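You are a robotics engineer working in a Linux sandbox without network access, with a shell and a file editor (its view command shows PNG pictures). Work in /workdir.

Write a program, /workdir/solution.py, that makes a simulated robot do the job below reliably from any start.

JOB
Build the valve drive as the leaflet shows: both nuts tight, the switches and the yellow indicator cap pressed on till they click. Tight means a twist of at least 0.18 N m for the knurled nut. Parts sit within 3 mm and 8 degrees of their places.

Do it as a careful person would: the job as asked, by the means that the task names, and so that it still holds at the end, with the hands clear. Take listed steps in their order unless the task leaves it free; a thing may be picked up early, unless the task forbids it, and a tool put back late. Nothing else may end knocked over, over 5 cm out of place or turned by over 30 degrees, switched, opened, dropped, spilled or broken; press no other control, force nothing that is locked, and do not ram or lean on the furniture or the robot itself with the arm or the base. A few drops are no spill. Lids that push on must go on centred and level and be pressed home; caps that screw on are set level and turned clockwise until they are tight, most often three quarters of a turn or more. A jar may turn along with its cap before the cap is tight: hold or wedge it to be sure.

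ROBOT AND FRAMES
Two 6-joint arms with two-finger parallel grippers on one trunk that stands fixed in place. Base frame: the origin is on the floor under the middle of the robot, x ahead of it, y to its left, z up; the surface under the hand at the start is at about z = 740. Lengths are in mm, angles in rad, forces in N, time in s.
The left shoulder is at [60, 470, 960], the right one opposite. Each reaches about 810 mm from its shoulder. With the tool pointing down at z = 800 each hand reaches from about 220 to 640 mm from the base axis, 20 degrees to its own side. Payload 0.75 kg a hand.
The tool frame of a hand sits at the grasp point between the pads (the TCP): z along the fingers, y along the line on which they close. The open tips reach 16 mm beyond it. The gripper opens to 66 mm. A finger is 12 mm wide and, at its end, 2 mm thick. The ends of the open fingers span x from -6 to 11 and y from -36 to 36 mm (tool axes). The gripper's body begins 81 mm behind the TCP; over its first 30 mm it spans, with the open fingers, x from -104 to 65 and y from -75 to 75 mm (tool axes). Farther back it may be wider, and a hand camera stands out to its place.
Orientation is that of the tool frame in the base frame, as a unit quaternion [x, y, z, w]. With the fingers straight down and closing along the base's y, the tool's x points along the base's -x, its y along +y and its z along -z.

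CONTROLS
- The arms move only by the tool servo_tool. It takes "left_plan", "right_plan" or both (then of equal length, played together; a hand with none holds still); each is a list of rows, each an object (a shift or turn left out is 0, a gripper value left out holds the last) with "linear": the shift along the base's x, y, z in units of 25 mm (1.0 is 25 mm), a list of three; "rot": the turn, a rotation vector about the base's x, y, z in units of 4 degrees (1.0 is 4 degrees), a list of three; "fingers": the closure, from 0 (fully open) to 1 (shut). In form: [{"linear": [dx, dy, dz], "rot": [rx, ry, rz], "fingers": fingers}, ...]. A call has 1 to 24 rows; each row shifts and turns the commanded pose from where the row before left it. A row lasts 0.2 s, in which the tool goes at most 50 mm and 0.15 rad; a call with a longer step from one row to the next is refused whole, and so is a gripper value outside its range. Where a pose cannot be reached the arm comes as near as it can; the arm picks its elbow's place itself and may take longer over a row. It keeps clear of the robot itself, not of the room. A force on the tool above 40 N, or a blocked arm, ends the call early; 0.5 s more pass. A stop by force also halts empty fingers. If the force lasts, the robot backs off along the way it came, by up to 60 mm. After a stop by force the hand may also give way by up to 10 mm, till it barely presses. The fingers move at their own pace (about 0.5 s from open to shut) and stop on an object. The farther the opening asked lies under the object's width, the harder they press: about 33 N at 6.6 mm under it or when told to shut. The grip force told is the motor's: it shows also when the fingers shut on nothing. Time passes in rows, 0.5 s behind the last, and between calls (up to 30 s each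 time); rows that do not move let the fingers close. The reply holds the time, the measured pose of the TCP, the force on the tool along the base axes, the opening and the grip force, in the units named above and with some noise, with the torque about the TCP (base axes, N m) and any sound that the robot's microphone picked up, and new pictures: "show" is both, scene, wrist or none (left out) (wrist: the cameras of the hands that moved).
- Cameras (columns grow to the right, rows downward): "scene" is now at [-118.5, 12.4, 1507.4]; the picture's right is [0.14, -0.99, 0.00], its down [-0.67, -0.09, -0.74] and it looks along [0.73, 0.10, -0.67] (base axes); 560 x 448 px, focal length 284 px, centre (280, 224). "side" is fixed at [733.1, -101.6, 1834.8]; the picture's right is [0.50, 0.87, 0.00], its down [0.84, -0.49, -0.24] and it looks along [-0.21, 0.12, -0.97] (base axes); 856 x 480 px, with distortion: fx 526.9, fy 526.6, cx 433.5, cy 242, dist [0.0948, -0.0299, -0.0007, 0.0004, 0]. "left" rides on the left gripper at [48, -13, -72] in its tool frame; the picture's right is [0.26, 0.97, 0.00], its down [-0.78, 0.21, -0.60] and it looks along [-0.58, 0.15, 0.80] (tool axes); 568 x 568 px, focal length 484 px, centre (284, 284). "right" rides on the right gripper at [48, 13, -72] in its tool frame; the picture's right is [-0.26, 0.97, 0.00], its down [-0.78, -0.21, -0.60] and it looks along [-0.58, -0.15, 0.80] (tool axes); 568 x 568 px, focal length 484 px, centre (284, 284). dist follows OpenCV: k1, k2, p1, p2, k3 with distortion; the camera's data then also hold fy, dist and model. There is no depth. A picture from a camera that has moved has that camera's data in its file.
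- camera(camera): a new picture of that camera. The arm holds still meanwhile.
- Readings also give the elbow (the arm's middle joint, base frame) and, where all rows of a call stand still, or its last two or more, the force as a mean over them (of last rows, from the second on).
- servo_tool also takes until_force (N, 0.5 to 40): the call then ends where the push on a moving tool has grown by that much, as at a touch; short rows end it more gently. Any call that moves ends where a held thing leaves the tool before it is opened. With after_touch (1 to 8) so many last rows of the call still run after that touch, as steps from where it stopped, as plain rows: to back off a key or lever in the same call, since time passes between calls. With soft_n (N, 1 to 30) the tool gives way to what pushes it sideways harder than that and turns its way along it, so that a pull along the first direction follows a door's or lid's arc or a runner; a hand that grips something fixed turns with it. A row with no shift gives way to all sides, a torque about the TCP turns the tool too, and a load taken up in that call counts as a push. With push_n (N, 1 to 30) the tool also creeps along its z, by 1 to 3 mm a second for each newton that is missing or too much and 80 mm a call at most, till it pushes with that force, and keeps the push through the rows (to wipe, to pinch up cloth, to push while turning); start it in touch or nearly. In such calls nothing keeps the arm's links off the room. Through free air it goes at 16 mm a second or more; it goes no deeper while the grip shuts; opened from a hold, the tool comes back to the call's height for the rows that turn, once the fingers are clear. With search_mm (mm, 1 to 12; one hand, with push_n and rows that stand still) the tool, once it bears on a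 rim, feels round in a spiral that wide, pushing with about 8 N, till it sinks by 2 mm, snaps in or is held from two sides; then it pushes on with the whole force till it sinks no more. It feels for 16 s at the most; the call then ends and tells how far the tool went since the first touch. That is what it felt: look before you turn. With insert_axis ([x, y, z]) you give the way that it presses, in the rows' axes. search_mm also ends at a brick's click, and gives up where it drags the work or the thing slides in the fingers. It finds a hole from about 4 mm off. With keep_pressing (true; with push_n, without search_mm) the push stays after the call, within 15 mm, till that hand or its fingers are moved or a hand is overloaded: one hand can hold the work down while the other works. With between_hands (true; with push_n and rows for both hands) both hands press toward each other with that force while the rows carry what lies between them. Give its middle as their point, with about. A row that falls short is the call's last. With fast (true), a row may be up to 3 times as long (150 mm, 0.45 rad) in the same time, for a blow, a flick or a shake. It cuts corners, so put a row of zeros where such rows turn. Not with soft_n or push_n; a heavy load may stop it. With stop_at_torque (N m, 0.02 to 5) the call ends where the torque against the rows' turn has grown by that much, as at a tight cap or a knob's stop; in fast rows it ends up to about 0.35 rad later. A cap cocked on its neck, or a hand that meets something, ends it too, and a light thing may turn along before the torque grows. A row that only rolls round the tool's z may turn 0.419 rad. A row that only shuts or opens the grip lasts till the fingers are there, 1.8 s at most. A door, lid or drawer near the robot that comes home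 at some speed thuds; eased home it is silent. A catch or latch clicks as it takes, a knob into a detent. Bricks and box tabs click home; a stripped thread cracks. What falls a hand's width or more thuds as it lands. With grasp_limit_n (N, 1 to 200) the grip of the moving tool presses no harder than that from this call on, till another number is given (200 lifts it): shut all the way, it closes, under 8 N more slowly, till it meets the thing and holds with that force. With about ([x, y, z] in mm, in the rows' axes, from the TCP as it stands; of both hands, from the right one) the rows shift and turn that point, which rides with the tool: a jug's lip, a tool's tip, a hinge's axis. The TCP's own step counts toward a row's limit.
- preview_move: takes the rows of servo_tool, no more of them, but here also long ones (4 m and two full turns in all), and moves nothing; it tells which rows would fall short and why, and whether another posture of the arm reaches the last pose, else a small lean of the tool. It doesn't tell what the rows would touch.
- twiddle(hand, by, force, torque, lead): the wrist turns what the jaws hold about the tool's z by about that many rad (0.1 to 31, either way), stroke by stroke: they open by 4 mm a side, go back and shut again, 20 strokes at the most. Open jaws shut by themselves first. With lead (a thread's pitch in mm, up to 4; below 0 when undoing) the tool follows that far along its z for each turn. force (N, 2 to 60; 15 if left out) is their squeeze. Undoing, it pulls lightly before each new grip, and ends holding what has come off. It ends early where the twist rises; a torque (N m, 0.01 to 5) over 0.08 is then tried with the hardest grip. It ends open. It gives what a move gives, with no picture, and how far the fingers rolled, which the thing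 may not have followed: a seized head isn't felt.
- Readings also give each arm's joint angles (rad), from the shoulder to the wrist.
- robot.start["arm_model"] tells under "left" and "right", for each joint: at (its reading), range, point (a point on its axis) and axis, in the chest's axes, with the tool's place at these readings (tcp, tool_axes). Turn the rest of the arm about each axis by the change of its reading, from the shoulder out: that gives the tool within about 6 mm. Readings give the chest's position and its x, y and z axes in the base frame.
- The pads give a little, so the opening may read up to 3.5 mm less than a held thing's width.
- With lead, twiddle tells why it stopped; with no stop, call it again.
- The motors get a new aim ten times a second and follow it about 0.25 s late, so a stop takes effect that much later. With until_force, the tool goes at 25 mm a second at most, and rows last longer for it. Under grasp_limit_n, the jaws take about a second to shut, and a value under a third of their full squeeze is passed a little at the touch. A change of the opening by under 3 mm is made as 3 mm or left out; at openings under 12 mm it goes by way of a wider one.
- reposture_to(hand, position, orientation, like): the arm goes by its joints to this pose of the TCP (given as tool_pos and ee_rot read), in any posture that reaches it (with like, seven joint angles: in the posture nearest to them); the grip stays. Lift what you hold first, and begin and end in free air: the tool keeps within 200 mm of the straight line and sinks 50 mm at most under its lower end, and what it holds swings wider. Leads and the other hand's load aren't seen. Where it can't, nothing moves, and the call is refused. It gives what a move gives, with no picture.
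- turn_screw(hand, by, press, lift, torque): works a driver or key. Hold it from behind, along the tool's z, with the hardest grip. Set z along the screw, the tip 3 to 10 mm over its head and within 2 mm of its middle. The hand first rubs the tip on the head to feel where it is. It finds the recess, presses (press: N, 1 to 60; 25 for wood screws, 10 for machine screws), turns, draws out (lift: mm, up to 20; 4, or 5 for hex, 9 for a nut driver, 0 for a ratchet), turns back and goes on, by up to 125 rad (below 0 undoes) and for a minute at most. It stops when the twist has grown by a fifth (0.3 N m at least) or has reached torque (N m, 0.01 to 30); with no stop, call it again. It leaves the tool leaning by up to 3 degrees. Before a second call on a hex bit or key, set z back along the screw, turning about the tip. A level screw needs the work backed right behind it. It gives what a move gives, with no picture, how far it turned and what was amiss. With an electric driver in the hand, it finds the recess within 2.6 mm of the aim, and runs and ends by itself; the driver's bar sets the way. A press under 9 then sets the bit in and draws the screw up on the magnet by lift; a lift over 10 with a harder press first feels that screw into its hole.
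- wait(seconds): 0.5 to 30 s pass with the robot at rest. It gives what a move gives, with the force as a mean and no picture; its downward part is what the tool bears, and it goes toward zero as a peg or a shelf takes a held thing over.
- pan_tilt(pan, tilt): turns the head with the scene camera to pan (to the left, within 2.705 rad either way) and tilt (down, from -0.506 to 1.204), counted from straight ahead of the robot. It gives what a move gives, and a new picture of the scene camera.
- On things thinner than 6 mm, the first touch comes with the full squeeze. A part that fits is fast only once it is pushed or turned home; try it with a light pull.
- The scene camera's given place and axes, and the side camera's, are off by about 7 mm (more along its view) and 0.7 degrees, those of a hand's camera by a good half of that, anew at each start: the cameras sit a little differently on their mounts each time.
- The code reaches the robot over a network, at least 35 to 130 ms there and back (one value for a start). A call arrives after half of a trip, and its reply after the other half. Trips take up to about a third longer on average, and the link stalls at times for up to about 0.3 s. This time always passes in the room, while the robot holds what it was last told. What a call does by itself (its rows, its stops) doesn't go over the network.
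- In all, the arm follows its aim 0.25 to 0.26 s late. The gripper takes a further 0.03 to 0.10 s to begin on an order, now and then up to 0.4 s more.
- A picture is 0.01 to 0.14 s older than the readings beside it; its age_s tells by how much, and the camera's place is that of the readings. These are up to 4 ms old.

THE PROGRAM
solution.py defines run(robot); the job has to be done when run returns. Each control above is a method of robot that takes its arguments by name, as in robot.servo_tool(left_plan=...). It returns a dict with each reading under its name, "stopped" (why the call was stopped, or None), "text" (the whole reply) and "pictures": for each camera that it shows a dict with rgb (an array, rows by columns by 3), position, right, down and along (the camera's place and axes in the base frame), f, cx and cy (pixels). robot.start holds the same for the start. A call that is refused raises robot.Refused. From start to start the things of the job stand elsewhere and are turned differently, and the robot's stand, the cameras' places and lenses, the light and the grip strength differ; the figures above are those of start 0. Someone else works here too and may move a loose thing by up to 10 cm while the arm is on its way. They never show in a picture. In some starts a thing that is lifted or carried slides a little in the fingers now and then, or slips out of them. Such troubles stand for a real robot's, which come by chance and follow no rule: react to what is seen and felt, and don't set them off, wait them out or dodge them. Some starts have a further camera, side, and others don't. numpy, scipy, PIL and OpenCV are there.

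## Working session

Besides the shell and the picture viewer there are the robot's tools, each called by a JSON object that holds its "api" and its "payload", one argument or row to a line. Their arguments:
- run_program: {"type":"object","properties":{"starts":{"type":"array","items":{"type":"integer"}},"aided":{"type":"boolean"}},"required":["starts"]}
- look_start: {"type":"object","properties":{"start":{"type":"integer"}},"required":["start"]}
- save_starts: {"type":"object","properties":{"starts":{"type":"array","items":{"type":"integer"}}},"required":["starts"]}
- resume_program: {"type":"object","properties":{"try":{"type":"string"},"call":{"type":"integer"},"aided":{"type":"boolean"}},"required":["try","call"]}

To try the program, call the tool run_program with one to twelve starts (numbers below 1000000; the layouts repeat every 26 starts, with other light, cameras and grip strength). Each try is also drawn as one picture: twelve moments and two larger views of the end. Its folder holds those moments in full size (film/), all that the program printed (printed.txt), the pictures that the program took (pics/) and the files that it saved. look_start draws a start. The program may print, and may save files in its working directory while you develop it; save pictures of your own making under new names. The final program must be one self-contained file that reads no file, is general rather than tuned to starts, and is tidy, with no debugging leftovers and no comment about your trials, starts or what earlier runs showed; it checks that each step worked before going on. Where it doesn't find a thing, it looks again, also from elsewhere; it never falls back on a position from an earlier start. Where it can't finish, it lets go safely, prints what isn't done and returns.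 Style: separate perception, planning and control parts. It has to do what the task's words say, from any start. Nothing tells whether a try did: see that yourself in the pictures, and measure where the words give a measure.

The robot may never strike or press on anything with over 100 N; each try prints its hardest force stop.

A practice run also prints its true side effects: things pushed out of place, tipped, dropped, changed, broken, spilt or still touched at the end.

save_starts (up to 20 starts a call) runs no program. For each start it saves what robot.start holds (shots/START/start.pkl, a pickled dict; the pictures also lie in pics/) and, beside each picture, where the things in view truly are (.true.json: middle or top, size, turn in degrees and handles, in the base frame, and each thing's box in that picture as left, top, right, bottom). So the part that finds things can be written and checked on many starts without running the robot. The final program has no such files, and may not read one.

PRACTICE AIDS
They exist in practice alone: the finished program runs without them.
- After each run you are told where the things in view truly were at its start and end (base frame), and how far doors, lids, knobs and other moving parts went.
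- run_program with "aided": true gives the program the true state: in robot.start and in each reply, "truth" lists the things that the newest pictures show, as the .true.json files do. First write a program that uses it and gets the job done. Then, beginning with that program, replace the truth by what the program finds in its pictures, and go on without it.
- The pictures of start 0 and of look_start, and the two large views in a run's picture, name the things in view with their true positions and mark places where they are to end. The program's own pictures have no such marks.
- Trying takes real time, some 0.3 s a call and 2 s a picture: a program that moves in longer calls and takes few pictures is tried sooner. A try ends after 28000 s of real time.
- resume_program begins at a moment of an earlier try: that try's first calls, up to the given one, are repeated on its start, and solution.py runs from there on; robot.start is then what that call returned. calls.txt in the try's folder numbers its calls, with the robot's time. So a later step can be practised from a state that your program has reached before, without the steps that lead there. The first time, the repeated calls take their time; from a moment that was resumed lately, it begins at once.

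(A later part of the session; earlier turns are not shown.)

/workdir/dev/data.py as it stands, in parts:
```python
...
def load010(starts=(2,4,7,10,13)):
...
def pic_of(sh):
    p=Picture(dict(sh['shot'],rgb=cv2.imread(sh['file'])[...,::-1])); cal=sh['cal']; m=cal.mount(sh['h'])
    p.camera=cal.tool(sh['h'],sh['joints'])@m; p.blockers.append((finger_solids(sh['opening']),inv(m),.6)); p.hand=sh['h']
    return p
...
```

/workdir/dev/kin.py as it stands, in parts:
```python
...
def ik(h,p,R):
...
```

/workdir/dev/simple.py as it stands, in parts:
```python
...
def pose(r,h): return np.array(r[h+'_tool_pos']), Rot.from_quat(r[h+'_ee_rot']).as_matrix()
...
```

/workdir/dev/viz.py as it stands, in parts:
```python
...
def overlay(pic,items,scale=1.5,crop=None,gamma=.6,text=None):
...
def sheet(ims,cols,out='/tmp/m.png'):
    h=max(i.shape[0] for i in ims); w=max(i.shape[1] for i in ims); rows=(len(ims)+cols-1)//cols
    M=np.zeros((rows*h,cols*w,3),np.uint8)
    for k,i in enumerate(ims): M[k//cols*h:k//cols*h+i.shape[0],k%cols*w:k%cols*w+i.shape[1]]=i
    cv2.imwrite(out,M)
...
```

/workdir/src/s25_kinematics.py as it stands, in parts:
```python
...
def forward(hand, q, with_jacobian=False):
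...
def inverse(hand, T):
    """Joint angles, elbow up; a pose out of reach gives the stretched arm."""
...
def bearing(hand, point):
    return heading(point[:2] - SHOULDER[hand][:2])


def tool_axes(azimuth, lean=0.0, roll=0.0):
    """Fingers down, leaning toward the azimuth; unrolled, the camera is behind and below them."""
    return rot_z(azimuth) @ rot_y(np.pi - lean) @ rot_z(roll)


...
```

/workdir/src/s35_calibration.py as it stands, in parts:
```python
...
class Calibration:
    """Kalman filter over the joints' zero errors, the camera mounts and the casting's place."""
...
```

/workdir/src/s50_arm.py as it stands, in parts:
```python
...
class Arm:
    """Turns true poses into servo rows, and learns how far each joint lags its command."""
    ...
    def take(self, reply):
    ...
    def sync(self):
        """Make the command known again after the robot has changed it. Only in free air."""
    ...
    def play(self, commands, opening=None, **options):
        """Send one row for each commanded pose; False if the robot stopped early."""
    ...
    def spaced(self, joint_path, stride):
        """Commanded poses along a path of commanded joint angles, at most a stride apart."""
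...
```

View /tmp/m1.png

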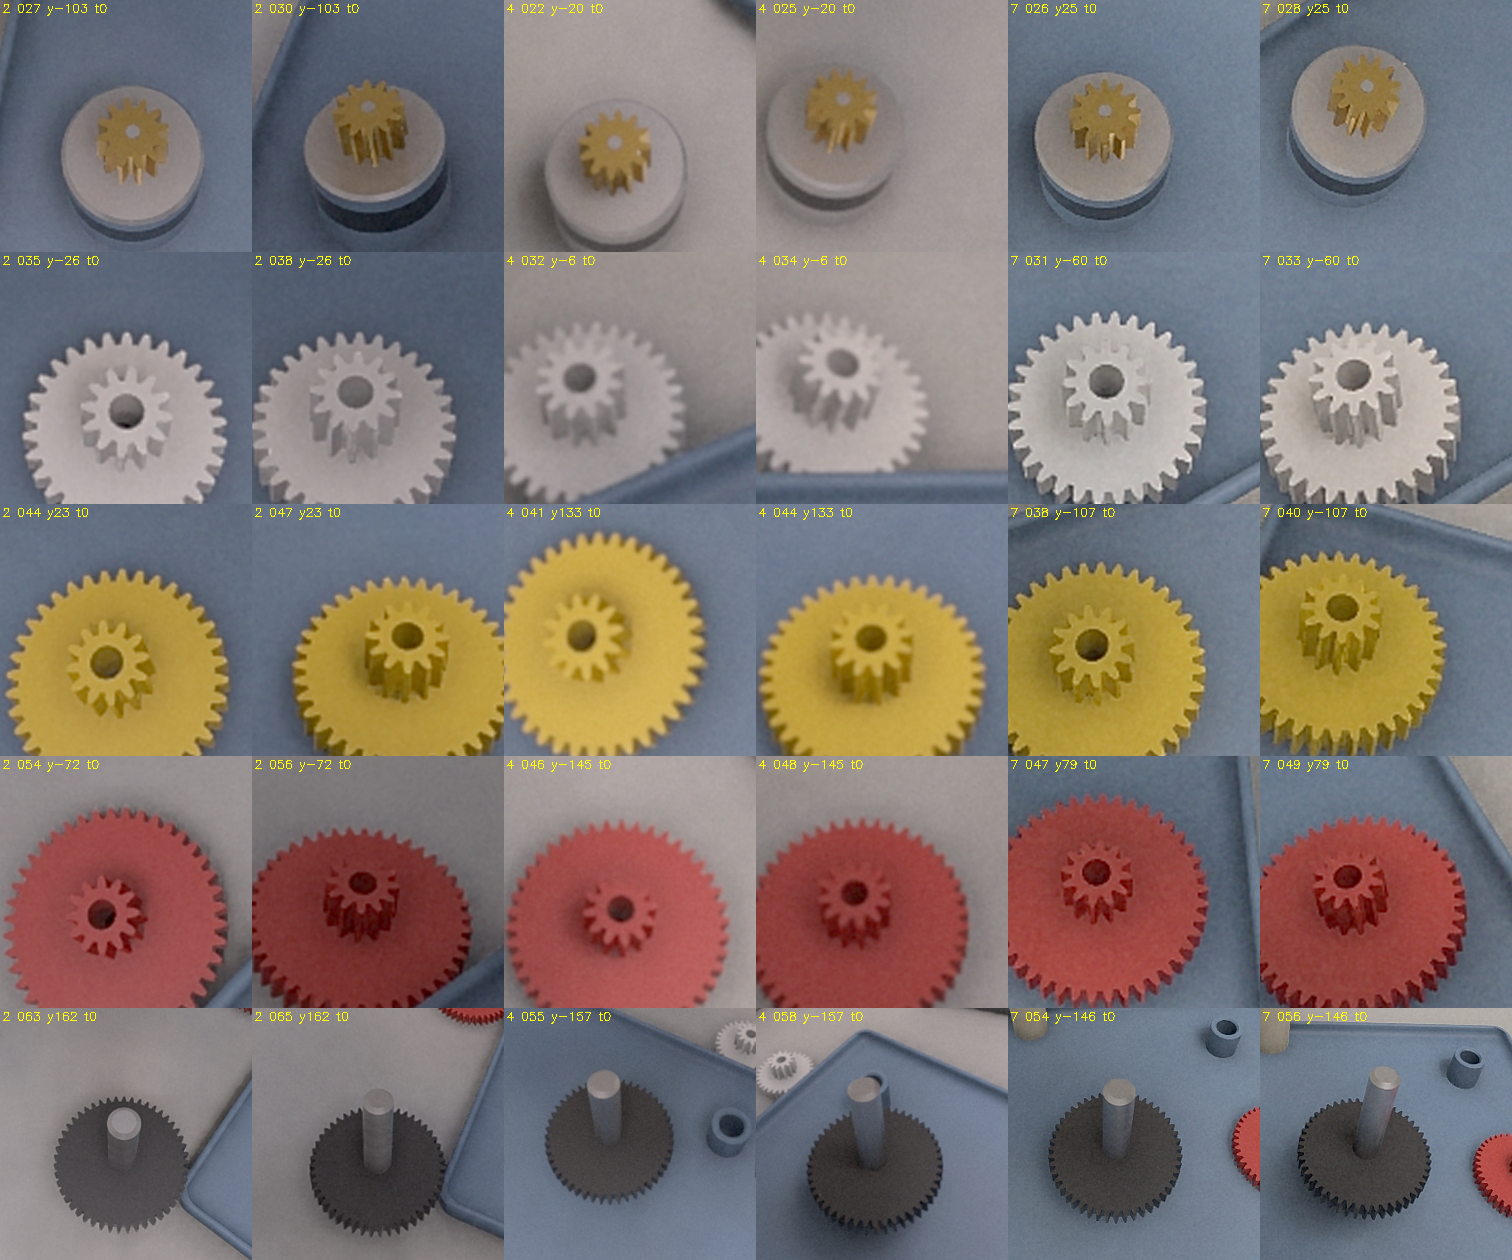

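View /tmp/m2.png

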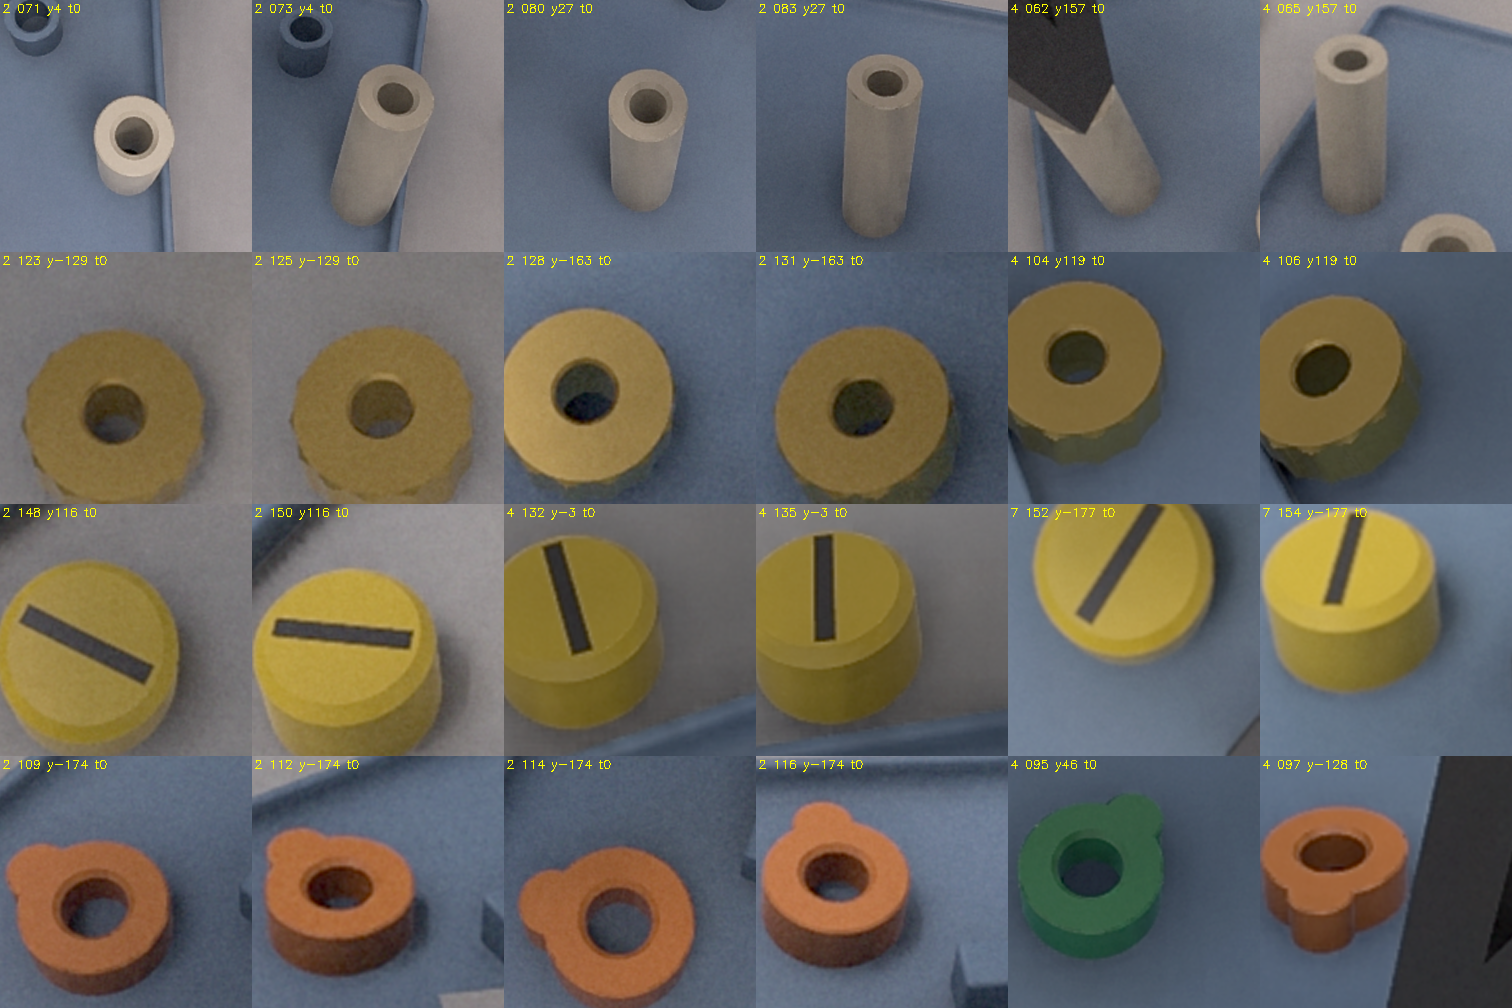

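View /tmp/m3.png

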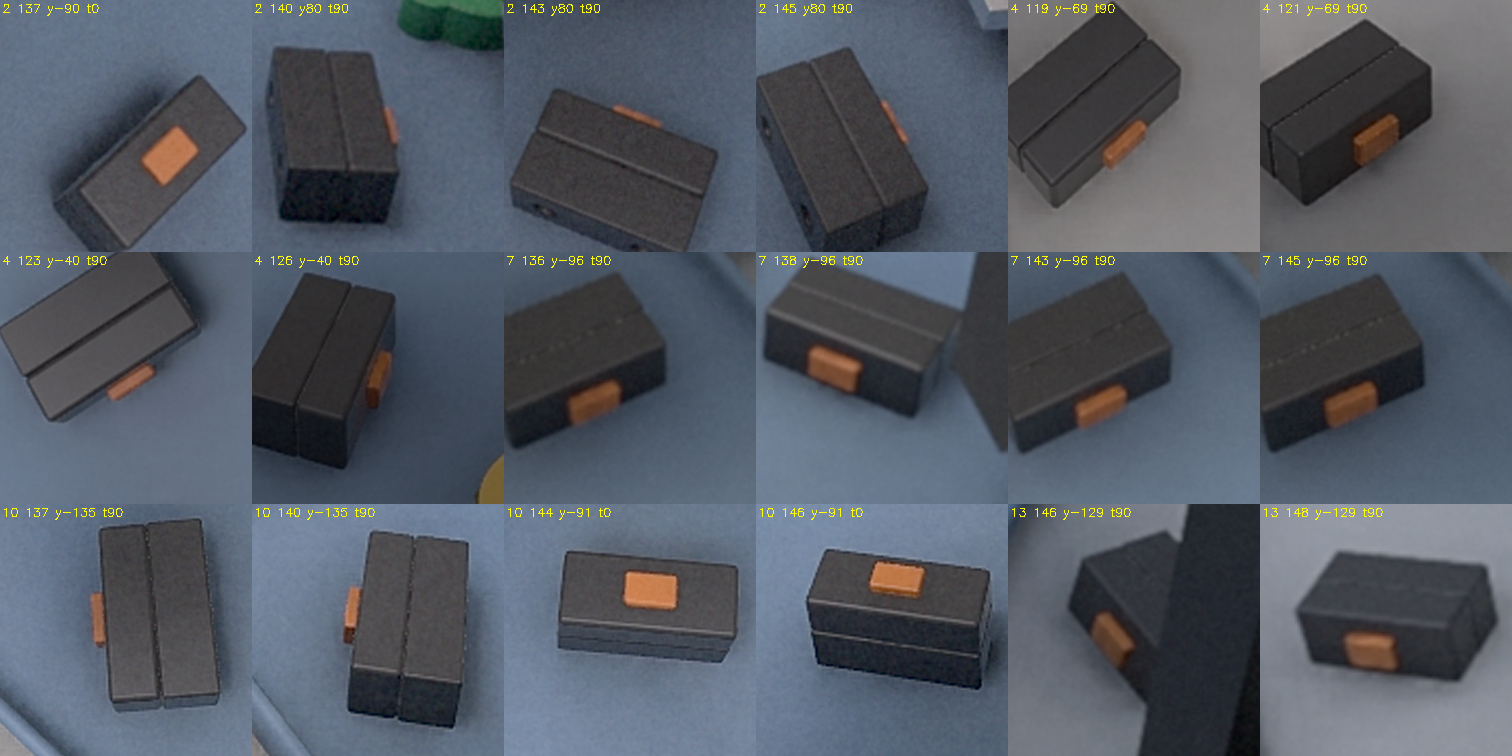

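```bash
cd /workdir; cat > /tmp/a.py <<'E'
import sys; sys.path.insert(0,'dev')
from data import *
S=load010()
ims=[overlay(pic_of(sh),[],.88,text='%d %s'%(sh['start'],sh['file'][-13:]))[::-1,::-1].copy() for sh in S if sh['tag']=='part:top plate'][:6]
sheet(ims,3,'/tmp/m1.png')
for sh in S:
    if sh['tag']=='part:top plate': print([ (t['centre'],t['size'],t['yaw'],t['tilt'],t['foot_top_z']) for t in sh['truth'] if t['name']=='top plate'])
E
python3 /tmp/a.py; ls runs/003_start0/pics runs/004_start0/pics | grep -v json | tr '\n' ' '; ls /tmp/*.png pics
```

```text
[([524.0, -161.0, 757.0], [220.0, 52.0, 13.0], 158.0, 5, [740.0, 774.0])]
[([524.0, -161.0, 757.0], [220.0, 52.0, 13.0], 158.0, 5, [740.0, 774.0])]
[([650.0, -417.0, 758.0], [220.0, 52.0, 13.0], -112.0, 5, [742.0, 774.0])]
[([650.0, -417.0, 758.0], [220.0, 52.0, 13.0], -112.0, 5, [742.0, 774.0])]
[([664.0, -296.0, 759.0], [220.0, 52.0, 13.0], 79.0, 12, [743.0, 775.0])]
[([664.0, -296.0, 759.0], [220.0, 52.0, 13.0], 79.0, 12, [743.0, 775.0])]
[([584.0, -245.0, 761.0], [220.0, 52.0, 13.0], -91.0, 0, [755.0, 768.0])]
[([584.0, -245.0, 761.0], [220.0, 52.0, 13.0], -91.0, 0, [755.0, 768.0])]
[([555.0, -88.0, 761.0], [220.0, 52.0, 13.0], 0.0, 12, [745.0, 776.0])]
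[([555.0, -88.0, 761.0], [220.0, 52.0, 13.0], 0.0, 12, [745.0, 776.0])]
runs/003_start0/pics: 000_left.png 000_right.png 000_scene.png 000_side.png 003_right.png 006_right.png 008_right.png 010_right.png 012_right.png 014_right.png 017_right.png 019_right.png 021_right.png 024_right.png 026_right.png 028_left.png 031_left.png 032_scene.png  runs/004_start0/pics: 000_left.png 000_right.png 000_scene.png 000_side.png 002_left.png 004_left.png 006_left.png 009_left.png 011_left.png 013_left.png 016_left.png 018_left.png 020_left.png 022_left.png 024_left.png 027_left.png 029_left.png 031_left.png 033_left.png 036_left.png 039_left.png 042_right.png 044_right.png 046_right.png 049_right.png 051_right.png 053_right.png 055_right.png /tmp/m.png
/tmp/m1.png
/tmp/m2.png
/tmp/m3.png

pics:
```

View /tmp/m1.png

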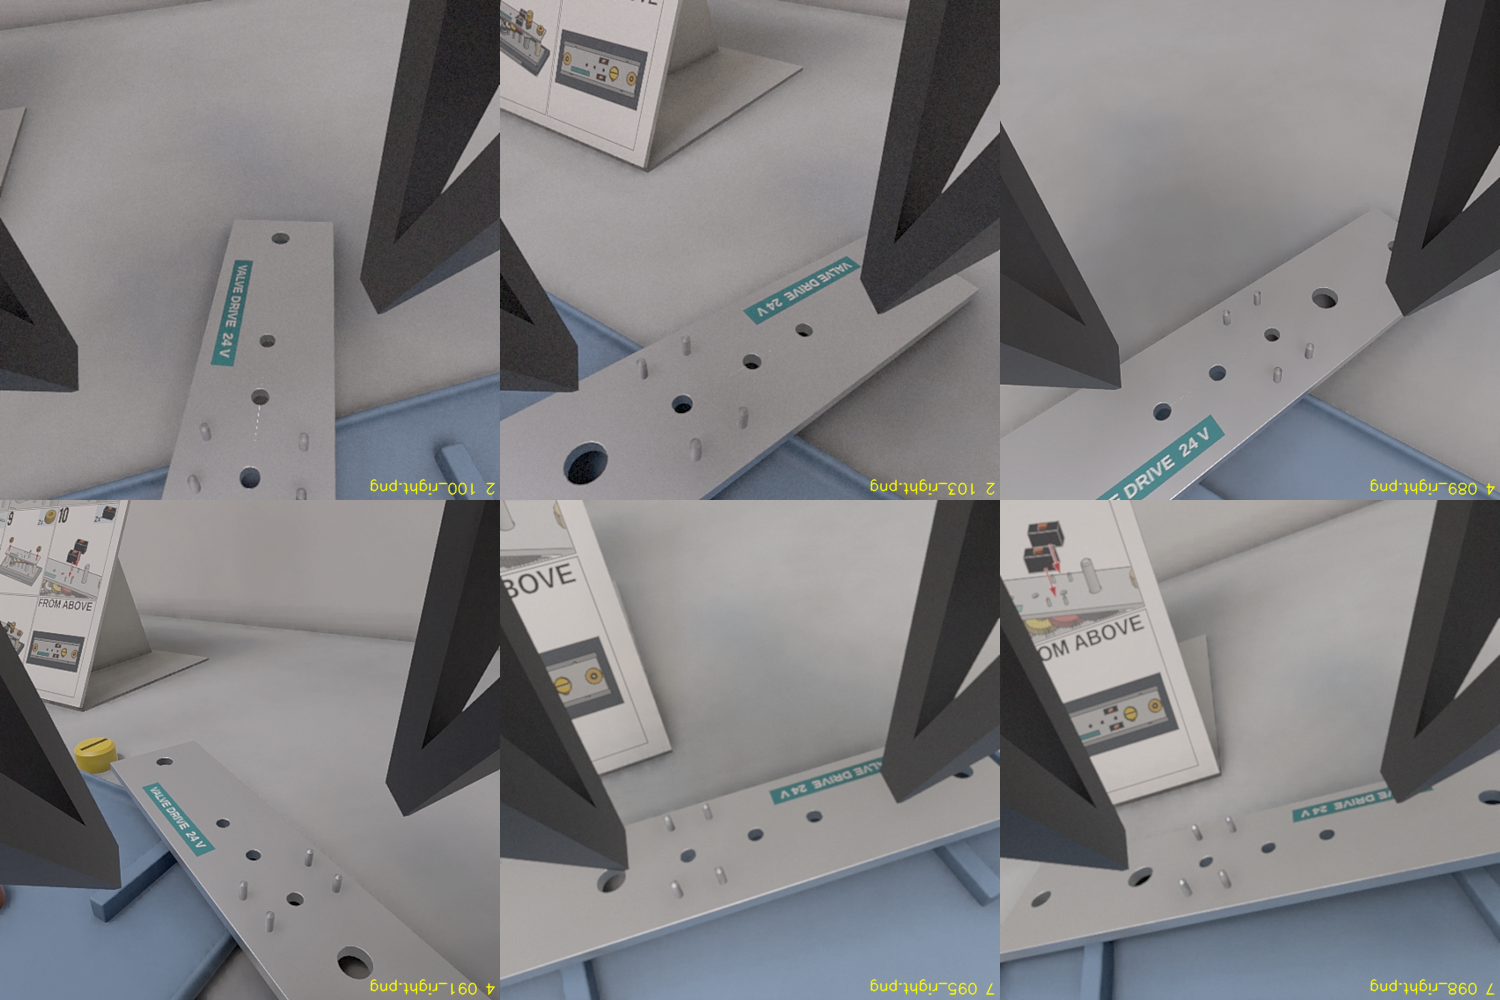

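```bash
cd /workdir; cat runs/009_start0/solution.py | head -50; cat tools/an_ctl2.py; ls runs/008_start1 runs/009_start0; cat runs/008_start1/solution.py | head -40
```

```text
import time,os
def run(robot):
    o=[]
    def T(n,f):
        t=time.time(); f(); o.append('%s %.1f'%(n,time.time()-t))
    T('wait10',lambda:robot.wait(seconds=10))
    T('4pics',lambda:[robot.camera(camera='left') for _ in range(4)])
    T('24rows',lambda:robot.servo_tool(left_plan=[{'linear':[0,.2,0]}]*24))
    T('24rows both',lambda:robot.servo_tool(left_plan=[{'linear':[0,-.2,0]}]*24,right_plan=[{'linear':[0,-.2,0]}]*24))
    T('6x1row',lambda:[robot.servo_tool(left_plan=[{'linear':[0,.2,0]}]) for _ in range(6)])
    def cpu():
        t=time.process_time()
        while time.process_time()-t<3: pass
    T('cpu3',cpu)
    T('after',lambda:robot.servo_tool(left_plan=[{'linear':[0,.2,0]}]))
    print(o,time.strftime('%H:%M:%S'),os.getloadavg())
import sys,pickle,glob; sys.path.insert(0,'/workdir/dev')
from viz import *
import kin
ims=[]
for f in sorted(glob.glob('runs/008*/log.pkl'))[:2]:
    L=pickle.load(open(f,'rb'))
    for h in('left','right'):
        l=[e for e in L if e['h']==h]
        C=np.array([kin.ik(h,*e['cmd']) for e in l]); 
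        Q=np.array([kin.ik(h,np.array(e['r'][h+'_tool_pos'])+.5*e['cmd'][1][:,2],Rotation.from_quat(e['r'][h+'_ee_rot']).as_matrix()) for e in l])
        for j in range(6):
            im=np.full((230,270,3),255,np.uint8); cv2.line(im,(135,0),(135,230),(200,200,200)); 
            for y in range(-30,31,10): cv2.line(im,(0,115-3*y),(270,115-3*y),(220,220,220) if y else (120,120,120))
            for k in range(1,len(l)):
                if l[k]['tag']=='step': cv2.circle(im,(int(135+np.clip((Q[k,j]-Q[k-1,j])*3e3,-130,130)),int(115-3e3*(C[k,j]-Q[k,j]))),2,[(255,0,0),(0,160,0),(0,0,255)][min(k//37,2)],-1)
            cv2.rectangle(im,(0,0),(269,229),0); ims.append(im)
sheet(ims,6)
runs/008_start1:
calls.txt
film
film.png
log.pkl
pics
printed.txt
solution.py

runs/009_start0:
calls.txt
film
film.png
pics
printed.txt
solution.py
import sys,time
sys.path.insert(0,'/workdir/dev')
from simple import *
def run(robot):
    a=A(robot); d=np.radians; rng=np.random.default_rng(1); t0=time.time()
    for h,s in(('left',1),('right',-1)):
        for p0,l in (([400,s*330,880],0),([470,s*80,900],15),([600,s*60,900],45)):
            R0=tool(azim(h,p0),d(l)); q0=ik(h,p0,R0)
            a.r=robot.reposture_to(hand=h,position=p0,orientation=list(Rot.from_matrix(R0).as_quat()),like=list(np.insert(q0,2,0)))
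            a.cmd[h]=(np.array(p0,float),R0); a.rec(h,'arrive')
            q=q0.copy()
            for k in range(36):
                q=q+rng.normal(size=6)*rng.choice([.004,.012,.035],6)-(q-q0)*.2
                a.go(h,*fk(h,q),tag='step')
        p0=[300,s*420,1000]; a.go(h,p0,tool(0,0),tag='big')
    print(a.r['text'].split('\n')[0],time.time()-t0,[e['r']['stopped'] for e in a.log if e['r']['stopped']])
    pickle.dump(a.log,open('log.pkl','wb'))
```

```bash
cd /workdir; python3 tools/an_ctl2.py; cat > /tmp/a.py <<'E'
import sys,pickle,glob; sys.path.insert(0,'/workdir/dev')
from viz import *
import kin
np.set_printoptions(precision=1,suppress=True,linewidth=200)
L=pickle.load(open('runs/008_start1/log.pkl','rb')); h='left'
l=[e for e in L if e['h']==h]
C=np.array([kin.ik(h,*e['cmd']) for e in l]); 
Q=np.array([kin.ik(h,np.array(e['r'][h+'_tool_pos'])+.5*e['cmd'][1][:,2],Rotation.from_quat(e['r'][h+'_ee_rot']).as_matrix()) for e in l])
for k in range(38,60): print(' | '.join('%5.0f %5.1f %5.1f'%(1e3*(C[k,j]-C[k-1,j]),1e3*(Q[k,j]-Q[k-1,j]),1e3*(C[k,j]-Q[k,j])) for j in range(6)))
print(l[40]['r']['text'])
E
python3 /tmp/a.py
```

```text
   -5  -5.3  -1.3 |    -8   1.6 -17.1 |   -13 -10.4 -15.5 |   -32 -33.6   1.7 |    -7  -6.8  -3.1 |    -2  -2.1  -1.2
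    3   0.3   1.1 |   -14   0.1 -31.7 |    10  -1.4  -3.9 |     6   2.2   5.6 |     3   2.1  -1.9 |    20  19.3  -0.9
   21  25.4  -3.1 |    -1  -1.7 -30.7 |    -2   2.2  -7.6 |     6   7.6   4.1 |     8   4.1   2.0 |    -3   2.6  -6.0
   -4  -6.6  -0.4 |   -54 -47.4 -37.6 |     4   2.9  -6.3 |    19  23.1  -0.4 |     3   2.2   2.4 |   -15 -24.1   3.3
   -9  -6.8  -2.6 |    39  10.6  -9.2 |    35  28.6   0.2 |    -3  -3.4   0.3 |    -2  -0.5   1.3 |     0   1.3   2.5
   15   8.7   3.5 |    17  12.9  -5.5 |     1   3.9  -2.4 |   -58 -49.2  -8.4 |    -8  -6.3  -0.0 |    47  41.4   7.6
    8  10.9   0.6 |     2   3.5  -7.4 |    -5  -0.9  -6.7 |    14   1.8   3.7 |     6   0.6   5.8 |    -9   3.9  -5.7
   -7  -3.1  -3.4 |     9   6.9  -5.7 |    14  13.6  -6.4 |     7   8.6   1.7 |     2  -0.1   7.8 |    19  10.0   3.7
  -64 -66.9  -0.2 |     5   7.0  -8.1 |    -8  -2.2 -12.4 |    -2  -1.0   0.6 |     2  10.8  -1.3 |   -28 -20.8  -3.4
  -48 -49.2   1.4 |    21  14.6  -1.6 |     4   1.6 -10.2 |    22  18.3   4.2 |    13   4.9   6.4 |   -41 -41.1  -3.3
   14  13.7   1.7 |   -17   1.9 -20.5 |     4  -2.4  -3.4 |     8  13.3  -1.3 |   -29 -19.2  -3.7 |    13   7.8   2.2
   14  14.8   1.1 |     8  -2.3 -10.2 |    -8   4.7 -15.9 |    -1  -1.2  -1.5 |    37  23.8   9.4 |   -22 -17.8  -1.8
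    6   8.9  -1.6 |     6   2.4  -6.7 |    -5  -6.0 -15.4 |    -4  -7.9   2.6 |    -8   5.8  -4.7 |    11  10.0  -0.7
    4   2.0   0.7 |    -5   0.7 -12.3 |    -2  -8.6  -8.9 |    52  49.6   5.0 |     6   5.8  -4.1 |     3   3.4  -0.9
   19  20.7  -1.3 |    10   6.0  -8.6 |   -16  -9.6 -15.1 |    -6  -5.4   3.9 |    -7  -9.7  -1.6 |   -26 -18.6  -8.4
    8   2.1   4.8 |    44  48.1 -12.5 |    18  -1.6   4.9 |    -5   0.5  -1.6 |    15  13.2   0.6 |    15   1.9   4.7
   -3  -0.7   2.1 |   -14   0.4 -27.3 |    -5  -0.1   0.2 |    11  10.3  -1.0 |   -38 -27.3 -10.0 |     3   0.2   7.8
    7   5.3   4.3 |    -8   0.1 -35.5 |    15  11.3   4.0 |   -14 -15.2  -0.2 |    -8 -11.1  -6.6 |     9  11.5   5.2
    1   2.5   2.5 |    -4  -2.4 -36.7 |    -4   6.4  -6.0 |    -8  -5.8  -2.7 |   -27 -30.9  -2.2 |   -40 -32.8  -2.4
   10  10.3   2.1 |   -20 -19.5 -37.2 |    -1  -3.9  -3.2 |   -28 -26.0  -4.2 |    10  10.1  -2.0 |     9   5.6   1.1
  -36 -35.8   2.0 |   -45 -41.7 -40.4 |    31  23.6   4.4 |   -28 -31.2  -0.6 |    13   9.7   1.8 |    14  13.3   2.1
   16  16.4   1.2 |    -9 -14.5 -35.3 |   -17   0.2 -13.0 |     7   2.3   4.2 |    12   9.0   5.2 |     7   6.8   2.7
time_s: 35.3
left_tool_pos: [462.6, 75.4, 894.8]
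left_ee_rot: [0.373, 0.919, -0.038, 0.118]
left_force: [2.6, -2.9, -2.2]
left_wrist_torque: [0.0, -0.1, 0.0]
left_gripper_width: 66.0
left_gripper_force: 0.0
left_joint angles: [0.784, 0.632, 0.0, 1.204, -0.024, 1.059, 0.019]
left_elbow: [220.0, 311.1, 1167.0]
right_tool_pos: [326.2, -133.9, 1011.4]
right_ee_rot: [-0.003, 1.0, -0.005, -0.004]
right_force: [0.3, -0.1, 0.5]
right_wrist_torque: [-0.02, 0.03, 0.01]
right_gripper_width: 66.0
right_gripper_force: 0.0
right_joint angles: [0.901, 0.251, 0.0, 1.4, 0.0, 1.503, 0.895]
right_elbow: [142.0, -366.2, 1236.1]
left joints allow a turn about the tool's z of: [2.967, -2.967]
chest position: [0.1, -0.0, 959.8]
chest axes: [[1.0, 0.0, 0.0], [0.0, 1.0, 0.0], [0.0, 0.0, 1.0]]
head pan, tilt: [0.068, 0.831]
```

View /tmp/m.png

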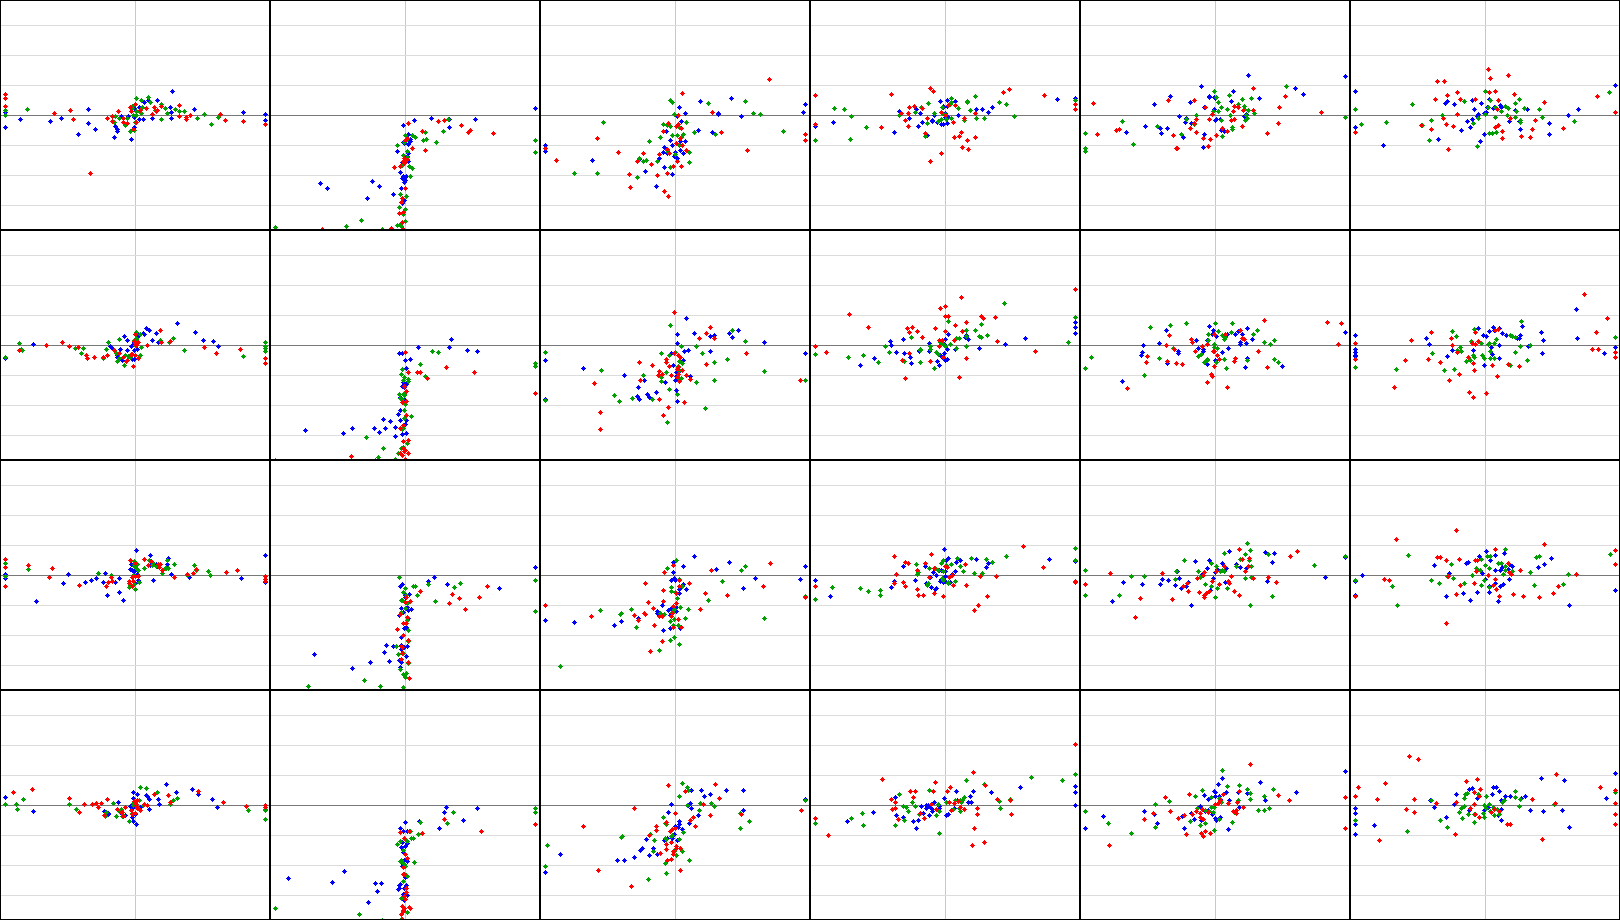

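```bash
cd /workdir; cat > /tmp/a.py <<'E'
import sys,pickle,glob; sys.path.insert(0,'/workdir/dev')
from rig import *
np.set_printoptions(precision=1,suppress=True,linewidth=200)
L=pickle.load(open('runs/008_start1/log.pkl','rb')); h='left'
l=[e for e in L if e['h']==h]
r=l[40]['r']; print({k:v for k,v in r.items() if k.startswith('left')})
C=np.array([inverse(h,pose(*e['cmd'])) for e in l]); 
Q=np.array([np.delete(e['r'][h+'_joint angles'],2) for e in l])
TP=[pose(e['r'][h+'_tool_pos'],Rotation.from_quat(e['r'][h+'_ee_rot']).as_matrix()) for e in l]
P=np.array([inverse(h,T) for T in TP])
print('ik-read',1e3*(P-Q).mean(0),1e3*(P-Q).std(0))
G=np.array([gap(T,forward(h,q)) for T,q in zip(TP,Q)])*[1,1,1,1e3,1e3,1e3]; np.set_printoptions(precision=2); print(G.mean(0),G.std(0))
for k in range(38,56): print(' | '.join('%5.0f %5.1f %5.1f'%(1e3*(C[k,j]-C[k-1,j]),1e3*(Q[k,j]-Q[k-1,j]),1e3*(C[k,j]-Q[k,j])) for j in range(6)))
E
python3 /tmp/a.py; cat dev/simple.py
```

```text
{'left_tool_pos': [462.6, 75.4, 894.8], 'left_ee_rot': [0.373, 0.919, -0.038, 0.118], 'left_force': [2.6, -2.9, -2.2], 'left_wrist_torque': [0.0, -0.1, 0.0], 'left_gripper_width': 66.0, 'left_gripper_force': 0.0, 'left_joint angles': [0.784, 0.632, 0.0, 1.204, -0.024, 1.059, 0.019], 'left_elbow': [220.0, 311.1, 1167.0], "left joints allow a turn about the tool's z of": [2.967, -2.967]}
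ik-read [-0.1 -1.1  2.2 -0.4 -1.7  1.1] [0.8 0.8 1.3 1.9 1.5 2.2]
[-0.19  0.19 -0.02 -0.44 -0.44  0.88] [0.32 0.31 0.43 1.09 1.08 1.24]
   -5  -7.0  -0.2 |    -8   0.0 -15.9 |   -13  -9.0 -16.4 |   -32 -33.0   0.8 |    -7  -7.0  -3.8 |    -2  -2.0  -0.1
    3   0.0   2.6 |   -14   0.0 -30.4 |    10  -2.0  -4.2 |     6   3.0   3.9 |     3   1.0  -1.5 |    20  16.0   3.5
   21  28.0  -4.3 |    -1   0.0 -31.2 |    -1   0.0  -5.7 |     6   6.0   3.9 |     8   7.0  -0.5 |    -3   5.0  -4.1
   -4  -7.0  -1.2 |   -54 -47.0 -38.6 |     4   2.0  -3.5 |    19  22.0   0.5 |     3   4.0  -2.0 |   -15 -22.0   3.2
   -9  -7.0  -3.2 |    39  10.0  -9.5 |    35  30.0   1.7 |    -3  -3.0   0.9 |    -2  -4.0   0.3 |     0   1.0   2.6
   15   8.0   3.5 |    17  14.0  -6.9 |     1   1.0   2.1 |   -58 -49.0  -8.1 |    -8  -3.0  -4.2 |    47  42.0   7.2
    8  11.0   0.5 |     2   2.0  -7.2 |    -5   2.0  -5.1 |    14   3.0   2.7 |     6  -2.0   4.2 |    -9   4.0  -6.3
   -7  -2.0  -4.5 |     9   9.0  -7.7 |    14  11.0  -2.1 |     7   6.0   3.4 |     2   4.0   2.0 |    19   8.0   5.1
  -64 -68.0  -0.2 |     5   5.0  -8.1 |    -8   0.0 -10.3 |    -2   1.0   0.3 |     2   8.0  -4.2 |   -28 -22.0  -0.8
  -48 -49.0   1.1 |    21  16.0  -3.1 |     4   0.0  -6.5 |    22  18.0   4.3 |    13   6.0   2.3 |   -41 -39.0  -2.7
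   14  14.0   1.1 |   -17   0.0 -20.0 |     4   1.0  -3.2 |     8  14.0  -1.9 |   -29 -23.0  -4.0 |    13   7.0   3.5
   14  14.0   1.3 |     8   0.0 -12.1 |    -8   0.0 -10.9 |    -1  -2.0  -1.3 |    37  28.0   4.9 |   -22 -17.0  -1.2
    6   9.0  -1.5 |     6   1.0  -7.1 |    -5  -5.0 -11.4 |    -4  -5.0  -0.1 |    -8   5.0  -8.4 |    11   7.0   2.9
    4   2.0   0.8 |    -5   0.0 -12.1 |    -2  -7.0  -6.5 |    52  47.0   4.9 |     6   4.0  -6.0 |     3   7.0  -0.9
   19  21.0  -1.5 |    10   7.0  -9.3 |   -16 -12.0 -10.4 |    -6  -5.0   3.5 |    -7  -6.0  -7.1 |   -26 -19.0  -8.1
    8   1.0   5.7 |    44  47.0 -12.0 |    18   0.0   8.0 |    -5   0.0  -1.5 |    15  11.0  -2.7 |    15   1.0   5.9
   -3   0.0   2.3 |   -14   0.0 -26.4 |    -5   0.0   3.1 |    11  10.0  -0.6 |   -38 -28.0 -12.5 |     3   2.0   7.2
    7   6.0   3.7 |    -8   0.0 -34.4 |    15  12.0   6.2 |   -14 -14.0  -1.1 |    -8 -11.0  -9.3 |     9   9.0   7.1
import numpy as np, os, sys, pickle
sys.path.insert(0,'/workdir/dev')
from kin import *
def pose(r,h): return np.array(r[h+'_tool_pos']), Rot.from_quat(r[h+'_ee_rot']).as_matrix()
class A:
    def __init__(s,robot):
        s.robot=robot; s.r=robot.start; s.log=[]
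        s.cmd={h:pose(s.r,h) for h in ('left','right')}
    def go(s,h,p,R,fingers=None,step=30,tag='',**kw):
        p0,R0=s.cmd[h]; d=np.array(p,float)-p0; rv=Rot.from_matrix(R@R0.T).as_rotvec()
        n=int(max(1,np.ceil(np.linalg.norm(d)/step),np.ceil(np.linalg.norm(rv)/0.12)))
        row={'linear':list(d/n/25),'rot':list(np.degrees(rv)/n/4)}
        if fingers is not None: row['fingers']=fingers
        while n>0:
            k=min(n,24); n-=k
            s.r=s.robot.servo_tool(**{h+'_plan':[row]*k},show='none',**kw)
        s.cmd[h]=(np.array(p,float),R); s.rec(h,tag)
    def rec(s,h,tag):
        s.log.append(dict(h=h,tag=tag,cmd=s.cmd[h],r={k:v for k,v in s.r.items() if k!='pictures'}))
def snap(a,h,tag=''):
    r=a.robot.camera(camera=h)
    a.shots.append(dict(h=h,tag=tag,pic=r['pictures'][h],cmd=a.cmd[h],truth=r.get('truth'),r={k:v for k,v in a.r.items() if k not in('pictures','truth')}))
def alltruth(robot): return robot.start['truth']
```

```bash
cd /workdir; cat > solution.py <<'E'
import sys; sys.path.insert(0,'/workdir/dev')
from rig import *
def run(robot):
    rng=np.random.default_rng(int(abs(robot.start['left_tool_pos'][0])*10)); cal=Calibration(); log=[]
    arms={h:Arm(robot,h,cal) for h in HANDS}
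    q0={}
    for h,a in arms.items():
        a.sync(); p=np.array([rng.uniform(450,540),-SIDE[h]*rng.uniform(200,260),900.])
        q0[h]=inverse(h,pose(p,tool_axes(bearing(h,p),rng.uniform(5,25)*DEG)))
        a.play(a.spaced([q0[h]],45))
    def go(qs,tag):
        plans={}
        for h,a in arms.items():
            rows=[]
            for q in qs:
                T=forward(h,q0[h]+q); st=gap(T,a.command); a.command=T
                rows.append({'linear':(st[:3]/25).tolist(),'rot':(st[3:]/(4*DEG)).tolist()})
            plans[h+'_plan']=rows
        note(robot.servo_tool(**plans),tag,qs[-1])
    def note(r,tag,q):
        for h,a in arms.items():
            a.take(r); log.append(dict(h=h,tag=tag,cmd=q0[h]+q,q=np.delete(r[h+'_joint angles'],2),T=a.reading,t=r['time_s'],st=r['stopped'],f=a.force))
    for k in range(28):
        n=[1,3,6,14][k%4]; s=rng.choice([-1,1],6); s[1]=1
        q=rng.normal(size=6)*.01; d=s*np.array([14,40,30,25,25,25])*1e-3
        go([q-2*d,q-2*d,q-d]+[q-d+d*(i+1)/n for i in range(n)],('arrive',n,s))
        if k%8<4:
            go([q],('zero',n,s)); note(robot.wait(seconds=1),('wait',n,s),q)
        else:
            for i in range(3):
                q=q+s*.002; go([q],('inc',n,s))
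    pickle.dump(log,open('log.pkl','wb'))
E
```

```text
(no output)
```

{"api": "run_program", "payload": {
  "starts": [0,1,2],
  "aided": true
}}

```text
start 0: the program crashed; ended at 5 s after 5 calls; force stops 0; side effects: none; picture: runs/011_start0/film.png
truly, at the start (base frame, mm): valve drive casting middle [476.0, 11.0, 788.0], turned 9.0 degrees; drive motor middle [600.0, 208.0, 759.0], turned 11.0 degrees; small gear middle [473.0, 256.0, 752.0], turned 36.0 degrees; medium gear middle [580.0, 318.0, 752.0], turned 35.0 degrees; large gear middle [554.0, 451.0, 747.0], turned -70.0 degrees; output wheel middle [483.0, 458.0, 774.0], turned -8.0 degrees; top plate middle [609.0, -309.0, 760.0], turned -77.0 degrees; spacer sleeve middle [426.0, 444.0, 766.0], turned 19.0 degrees; switch cam middle [479.0, -161.0, 749.0], turned 102.0 degrees; spacer sleeve middle [545.0, 257.0, 771.0], turned 38.0 degrees; switch cam middle [452.0, -242.0, 749.0], turned -102.0 degrees; knurled nut middle [426.0, -144.0, 753.0], turned -74.0 degrees; limit switch middle [631.0, -137.0, 746.0], turned -88.0 degrees; knurled nut middle [396.0, -279.0, 747.0], turned -93.0 degrees; limit switch middle [508.0, -382.0, 746.0], turned 175.0 degrees; indicator cap middle [435.0, -338.0, 752.0], turned -94.0 degrees
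truly, at the end (base frame, mm): valve drive casting middle [476.0, 11.0, 788.0], turned 9.0 degrees; drive motor middle [600.0, 208.0, 759.0], turned 11.0 degrees; small gear middle [473.0, 256.0, 752.0], turned 36.0 degrees; medium gear middle [580.0, 318.0, 752.0], turned 35.0 degrees; large gear middle [554.0, 451.0, 747.0], turned -70.0 degrees; output wheel middle [483.0, 458.0, 774.0], turned -8.0 degrees; top plate middle [609.0, -309.0, 760.0], turned -77.0 degrees; spacer sleeve middle [426.0, 444.0, 766.0], turned 19.0 degrees; switch cam middle [479.0, -161.0, 749.0], turned 102.0 degrees; spacer sleeve middle [545.0, 257.0, 771.0], turned 38.0 degrees; switch cam middle [452.0, -242.0, 749.0], turned -102.0 degrees; knurled nut middle [426.0, -144.0, 753.0], turned -74.0 degrees; limit switch middle [631.0, -137.0, 746.0], turned -88.0 degrees; knurled nut middle [396.0, -279.0, 747.0], turned -93.0 degrees; limit switch middle [508.0, -382.0, 746.0], turned 175.0 degrees; indicator cap middle [435.0, -338.0, 752.0], turned -94.0 degrees
Traceback (most recent call last):
  File "solution.py", line 26, in run
    go([q-2*d,q-2*d,q-d]+[q-d+d*(i+1)/n for i in range(n)],('arrive',n,s))
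    ~~^^^^^^^^^^^^^^^^^^^^^^^^^^^^^^^^^^^^^^^^^^^^^^^^^^^^^^^^^^^^^^^^^^^^
  File "solution.py", line 19, in go
    note(robot.servo_tool(**plans),tag,qs[-1])
         ~~~~~~~~~~~~~~~~^^^^^^^^^
Refused: row 1 steps farther than a row can; nothing moved

start 1: the program crashed; ended at 5 s after 5 calls; force stops 0; side effects: none; picture: runs/011_start1/film.png
truly, at the start (base frame, mm): valve drive casting middle [474.0, 53.0, 788.0], turned 180.0 degrees; drive motor middle [399.0, 437.0, 754.0], turned -135.0 degrees; small gear middle [431.0, 228.0, 752.0], turned 175.0 degrees; medium gear middle [576.0, 314.0, 752.0], turned -19.0 degrees; large gear middle [498.0, 300.0, 752.0], turned 35.0 degrees; output wheel middle [554.0, 205.0, 779.0], turned -2.0 degrees; top plate middle [577.0, -250.0, 761.0], turned -90.0 degrees; spacer sleeve middle [523.0, 465.0, 766.0], turned -158.0 degrees; switch cam middle [555.0, -402.0, 744.0], turned -101.0 degrees; spacer sleeve middle [492.0, 409.0, 771.0], turned 42.0 degrees; switch cam middle [395.0, -145.0, 744.0], turned 6.0 degrees; knurled nut middle [445.0, -160.0, 752.0], turned -90.0 degrees; limit switch middle [633.0, -315.0, 746.0], turned -91.0 degrees; knurled nut middle [457.0, -351.0, 752.0], turned 155.0 degrees; limit switch middle [430.0, -260.0, 751.0], turned 73.0 degrees; indicator cap middle [518.0, -229.0, 752.0], turned -16.0 degrees
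truly, at the end (base frame, mm): valve drive casting middle [474.0, 53.0, 788.0], turned 180.0 degrees; drive motor middle [399.0, 437.0, 754.0], turned -135.0 degrees; small gear middle [431.0, 228.0, 752.0], turned 175.0 degrees; medium gear middle [576.0, 314.0, 752.0], turned -19.0 degrees; large gear middle [498.0, 300.0, 752.0], turned 35.0 degrees; output wheel middle [554.0, 205.0, 779.0], turned -2.0 degrees; top plate middle [577.0, -250.0, 761.0], turned -90.0 degrees; spacer sleeve middle [523.0, 465.0, 766.0], turned -158.0 degrees; switch cam middle [555.0, -402.0, 744.0], turned -101.0 degrees; spacer sleeve middle [492.0, 409.0, 771.0], turned 42.0 degrees; switch cam middle [395.0, -145.0, 744.0], turned 6.0 degrees; knurled nut middle [445.0, -160.0, 752.0], turned -90.0 degrees; limit switch middle [633.0, -315.0, 746.0], turned -91.0 degrees; knurled nut middle [457.0, -351.0, 752.0], turned 155.0 degrees; limit switch middle [430.0, -260.0, 751.0], turned 73.0 degrees; indicator cap middle [518.0, -229.0, 752.0], turned -16.0 degrees
Traceback (most recent call last):
  File "solution.py", line 26, in run
    go([q-2*d,q-2*d,q-d]+[q-d+d*(i+1)/n for i in range(n)],('arrive',n,s))
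    ~~^^^^^^^^^^^^^^^^^^^^^^^^^^^^^^^^^^^^^^^^^^^^^^^^^^^^^^^^^^^^^^^^^^^^
  File "solution.py", line 19, in go
    note(robot.servo_tool(**plans),tag,qs[-1])
         ~~~~~~~~~~~~~~~~^^^^^^^^^
Refused: row 1 steps farther than a row can; nothing moved

start 2: the program crashed; ended at 18 s after 14 calls; force stops 0; side effects: none; picture: runs/011_start2/film.png
truly, at the start (base frame, mm): valve drive casting middle [416.0, 132.0, 788.0], turned 42.0 degrees; drive motor middle [431.0, 496.0, 759.0], turned -103.0 degrees; small gear middle [382.0, 415.0, 752.0], turned -26.0 degrees; medium gear middle [353.0, 349.0, 752.0], turned 23.0 degrees; large gear middle [433.0, 554.0, 747.0], turned -72.0 degrees; output wheel middle [305.0, 552.0, 774.0], turned 162.0 degrees; top plate middle [524.0, -161.0, 757.0], turned 158.0 degrees; spacer sleeve middle [438.0, 302.0, 771.0], turned 4.0 degrees; switch cam middle [421.0, -110.0, 749.0], turned -76.0 degrees; spacer sleeve middle [426.0, 379.0, 771.0], turned 27.0 degrees; switch cam middle [437.0, -59.0, 749.0], turned -174.0 degrees; knurled nut middle [473.0, -303.0, 747.0], turned -129.0 degrees; limit switch middle [345.0, -177.0, 754.0], turned -90.0 degrees; knurled nut middle [333.0, -134.0, 752.0], turned -163.0 degrees; limit switch middle [384.0, -144.0, 751.0], turned 80.0 degrees; indicator cap middle [392.0, -296.0, 747.0], turned 116.0 degrees
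truly, at the end (base frame, mm): valve drive casting middle [416.0, 132.0, 788.0], turned 42.0 degrees; drive motor middle [431.0, 496.0, 759.0], turned -103.0 degrees; small gear middle [382.0, 415.0, 752.0], turned -26.0 degrees; medium gear middle [353.0, 349.0, 752.0], turned 23.0 degrees; large gear middle [433.0, 554.0, 747.0], turned -72.0 degrees; output wheel middle [305.0, 552.0, 774.0], turned 162.0 degrees; top plate middle [524.0, -161.0, 757.0], turned 158.0 degrees; spacer sleeve middle [438.0, 302.0, 771.0], turned 4.0 degrees; switch cam middle [421.0, -110.0, 749.0], turned -76.0 degrees; spacer sleeve middle [426.0, 379.0, 771.0], turned 27.0 degrees; switch cam middle [437.0, -59.0, 749.0], turned -174.0 degrees; knurled nut middle [473.0, -303.0, 747.0], turned -129.0 degrees; limit switch middle [345.0, -177.0, 754.0], turned -90.0 degrees; knurled nut middle [333.0, -134.0, 752.0], turned -163.0 degrees; limit switch middle [384.0, -144.0, 751.0], turned 80.0 degrees; indicator cap middle [392.0, -296.0, 747.0], turned 116.0 degrees
Traceback (most recent call last):
  File "solution.py", line 26, in run
    go([q-2*d,q-2*d,q-d]+[q-d+d*(i+1)/n for i in range(n)],('arrive',n,s))
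    ~~^^^^^^^^^^^^^^^^^^^^^^^^^^^^^^^^^^^^^^^^^^^^^^^^^^^^^^^^^^^^^^^^^^^^
  File "solution.py", line 19, in go
    note(robot.servo_tool(**plans),tag,qs[-1])
         ~~~~~~~~~~~~~~~~^^^^^^^^^
Refused: row 1 steps farther than a row can; nothing moved
```

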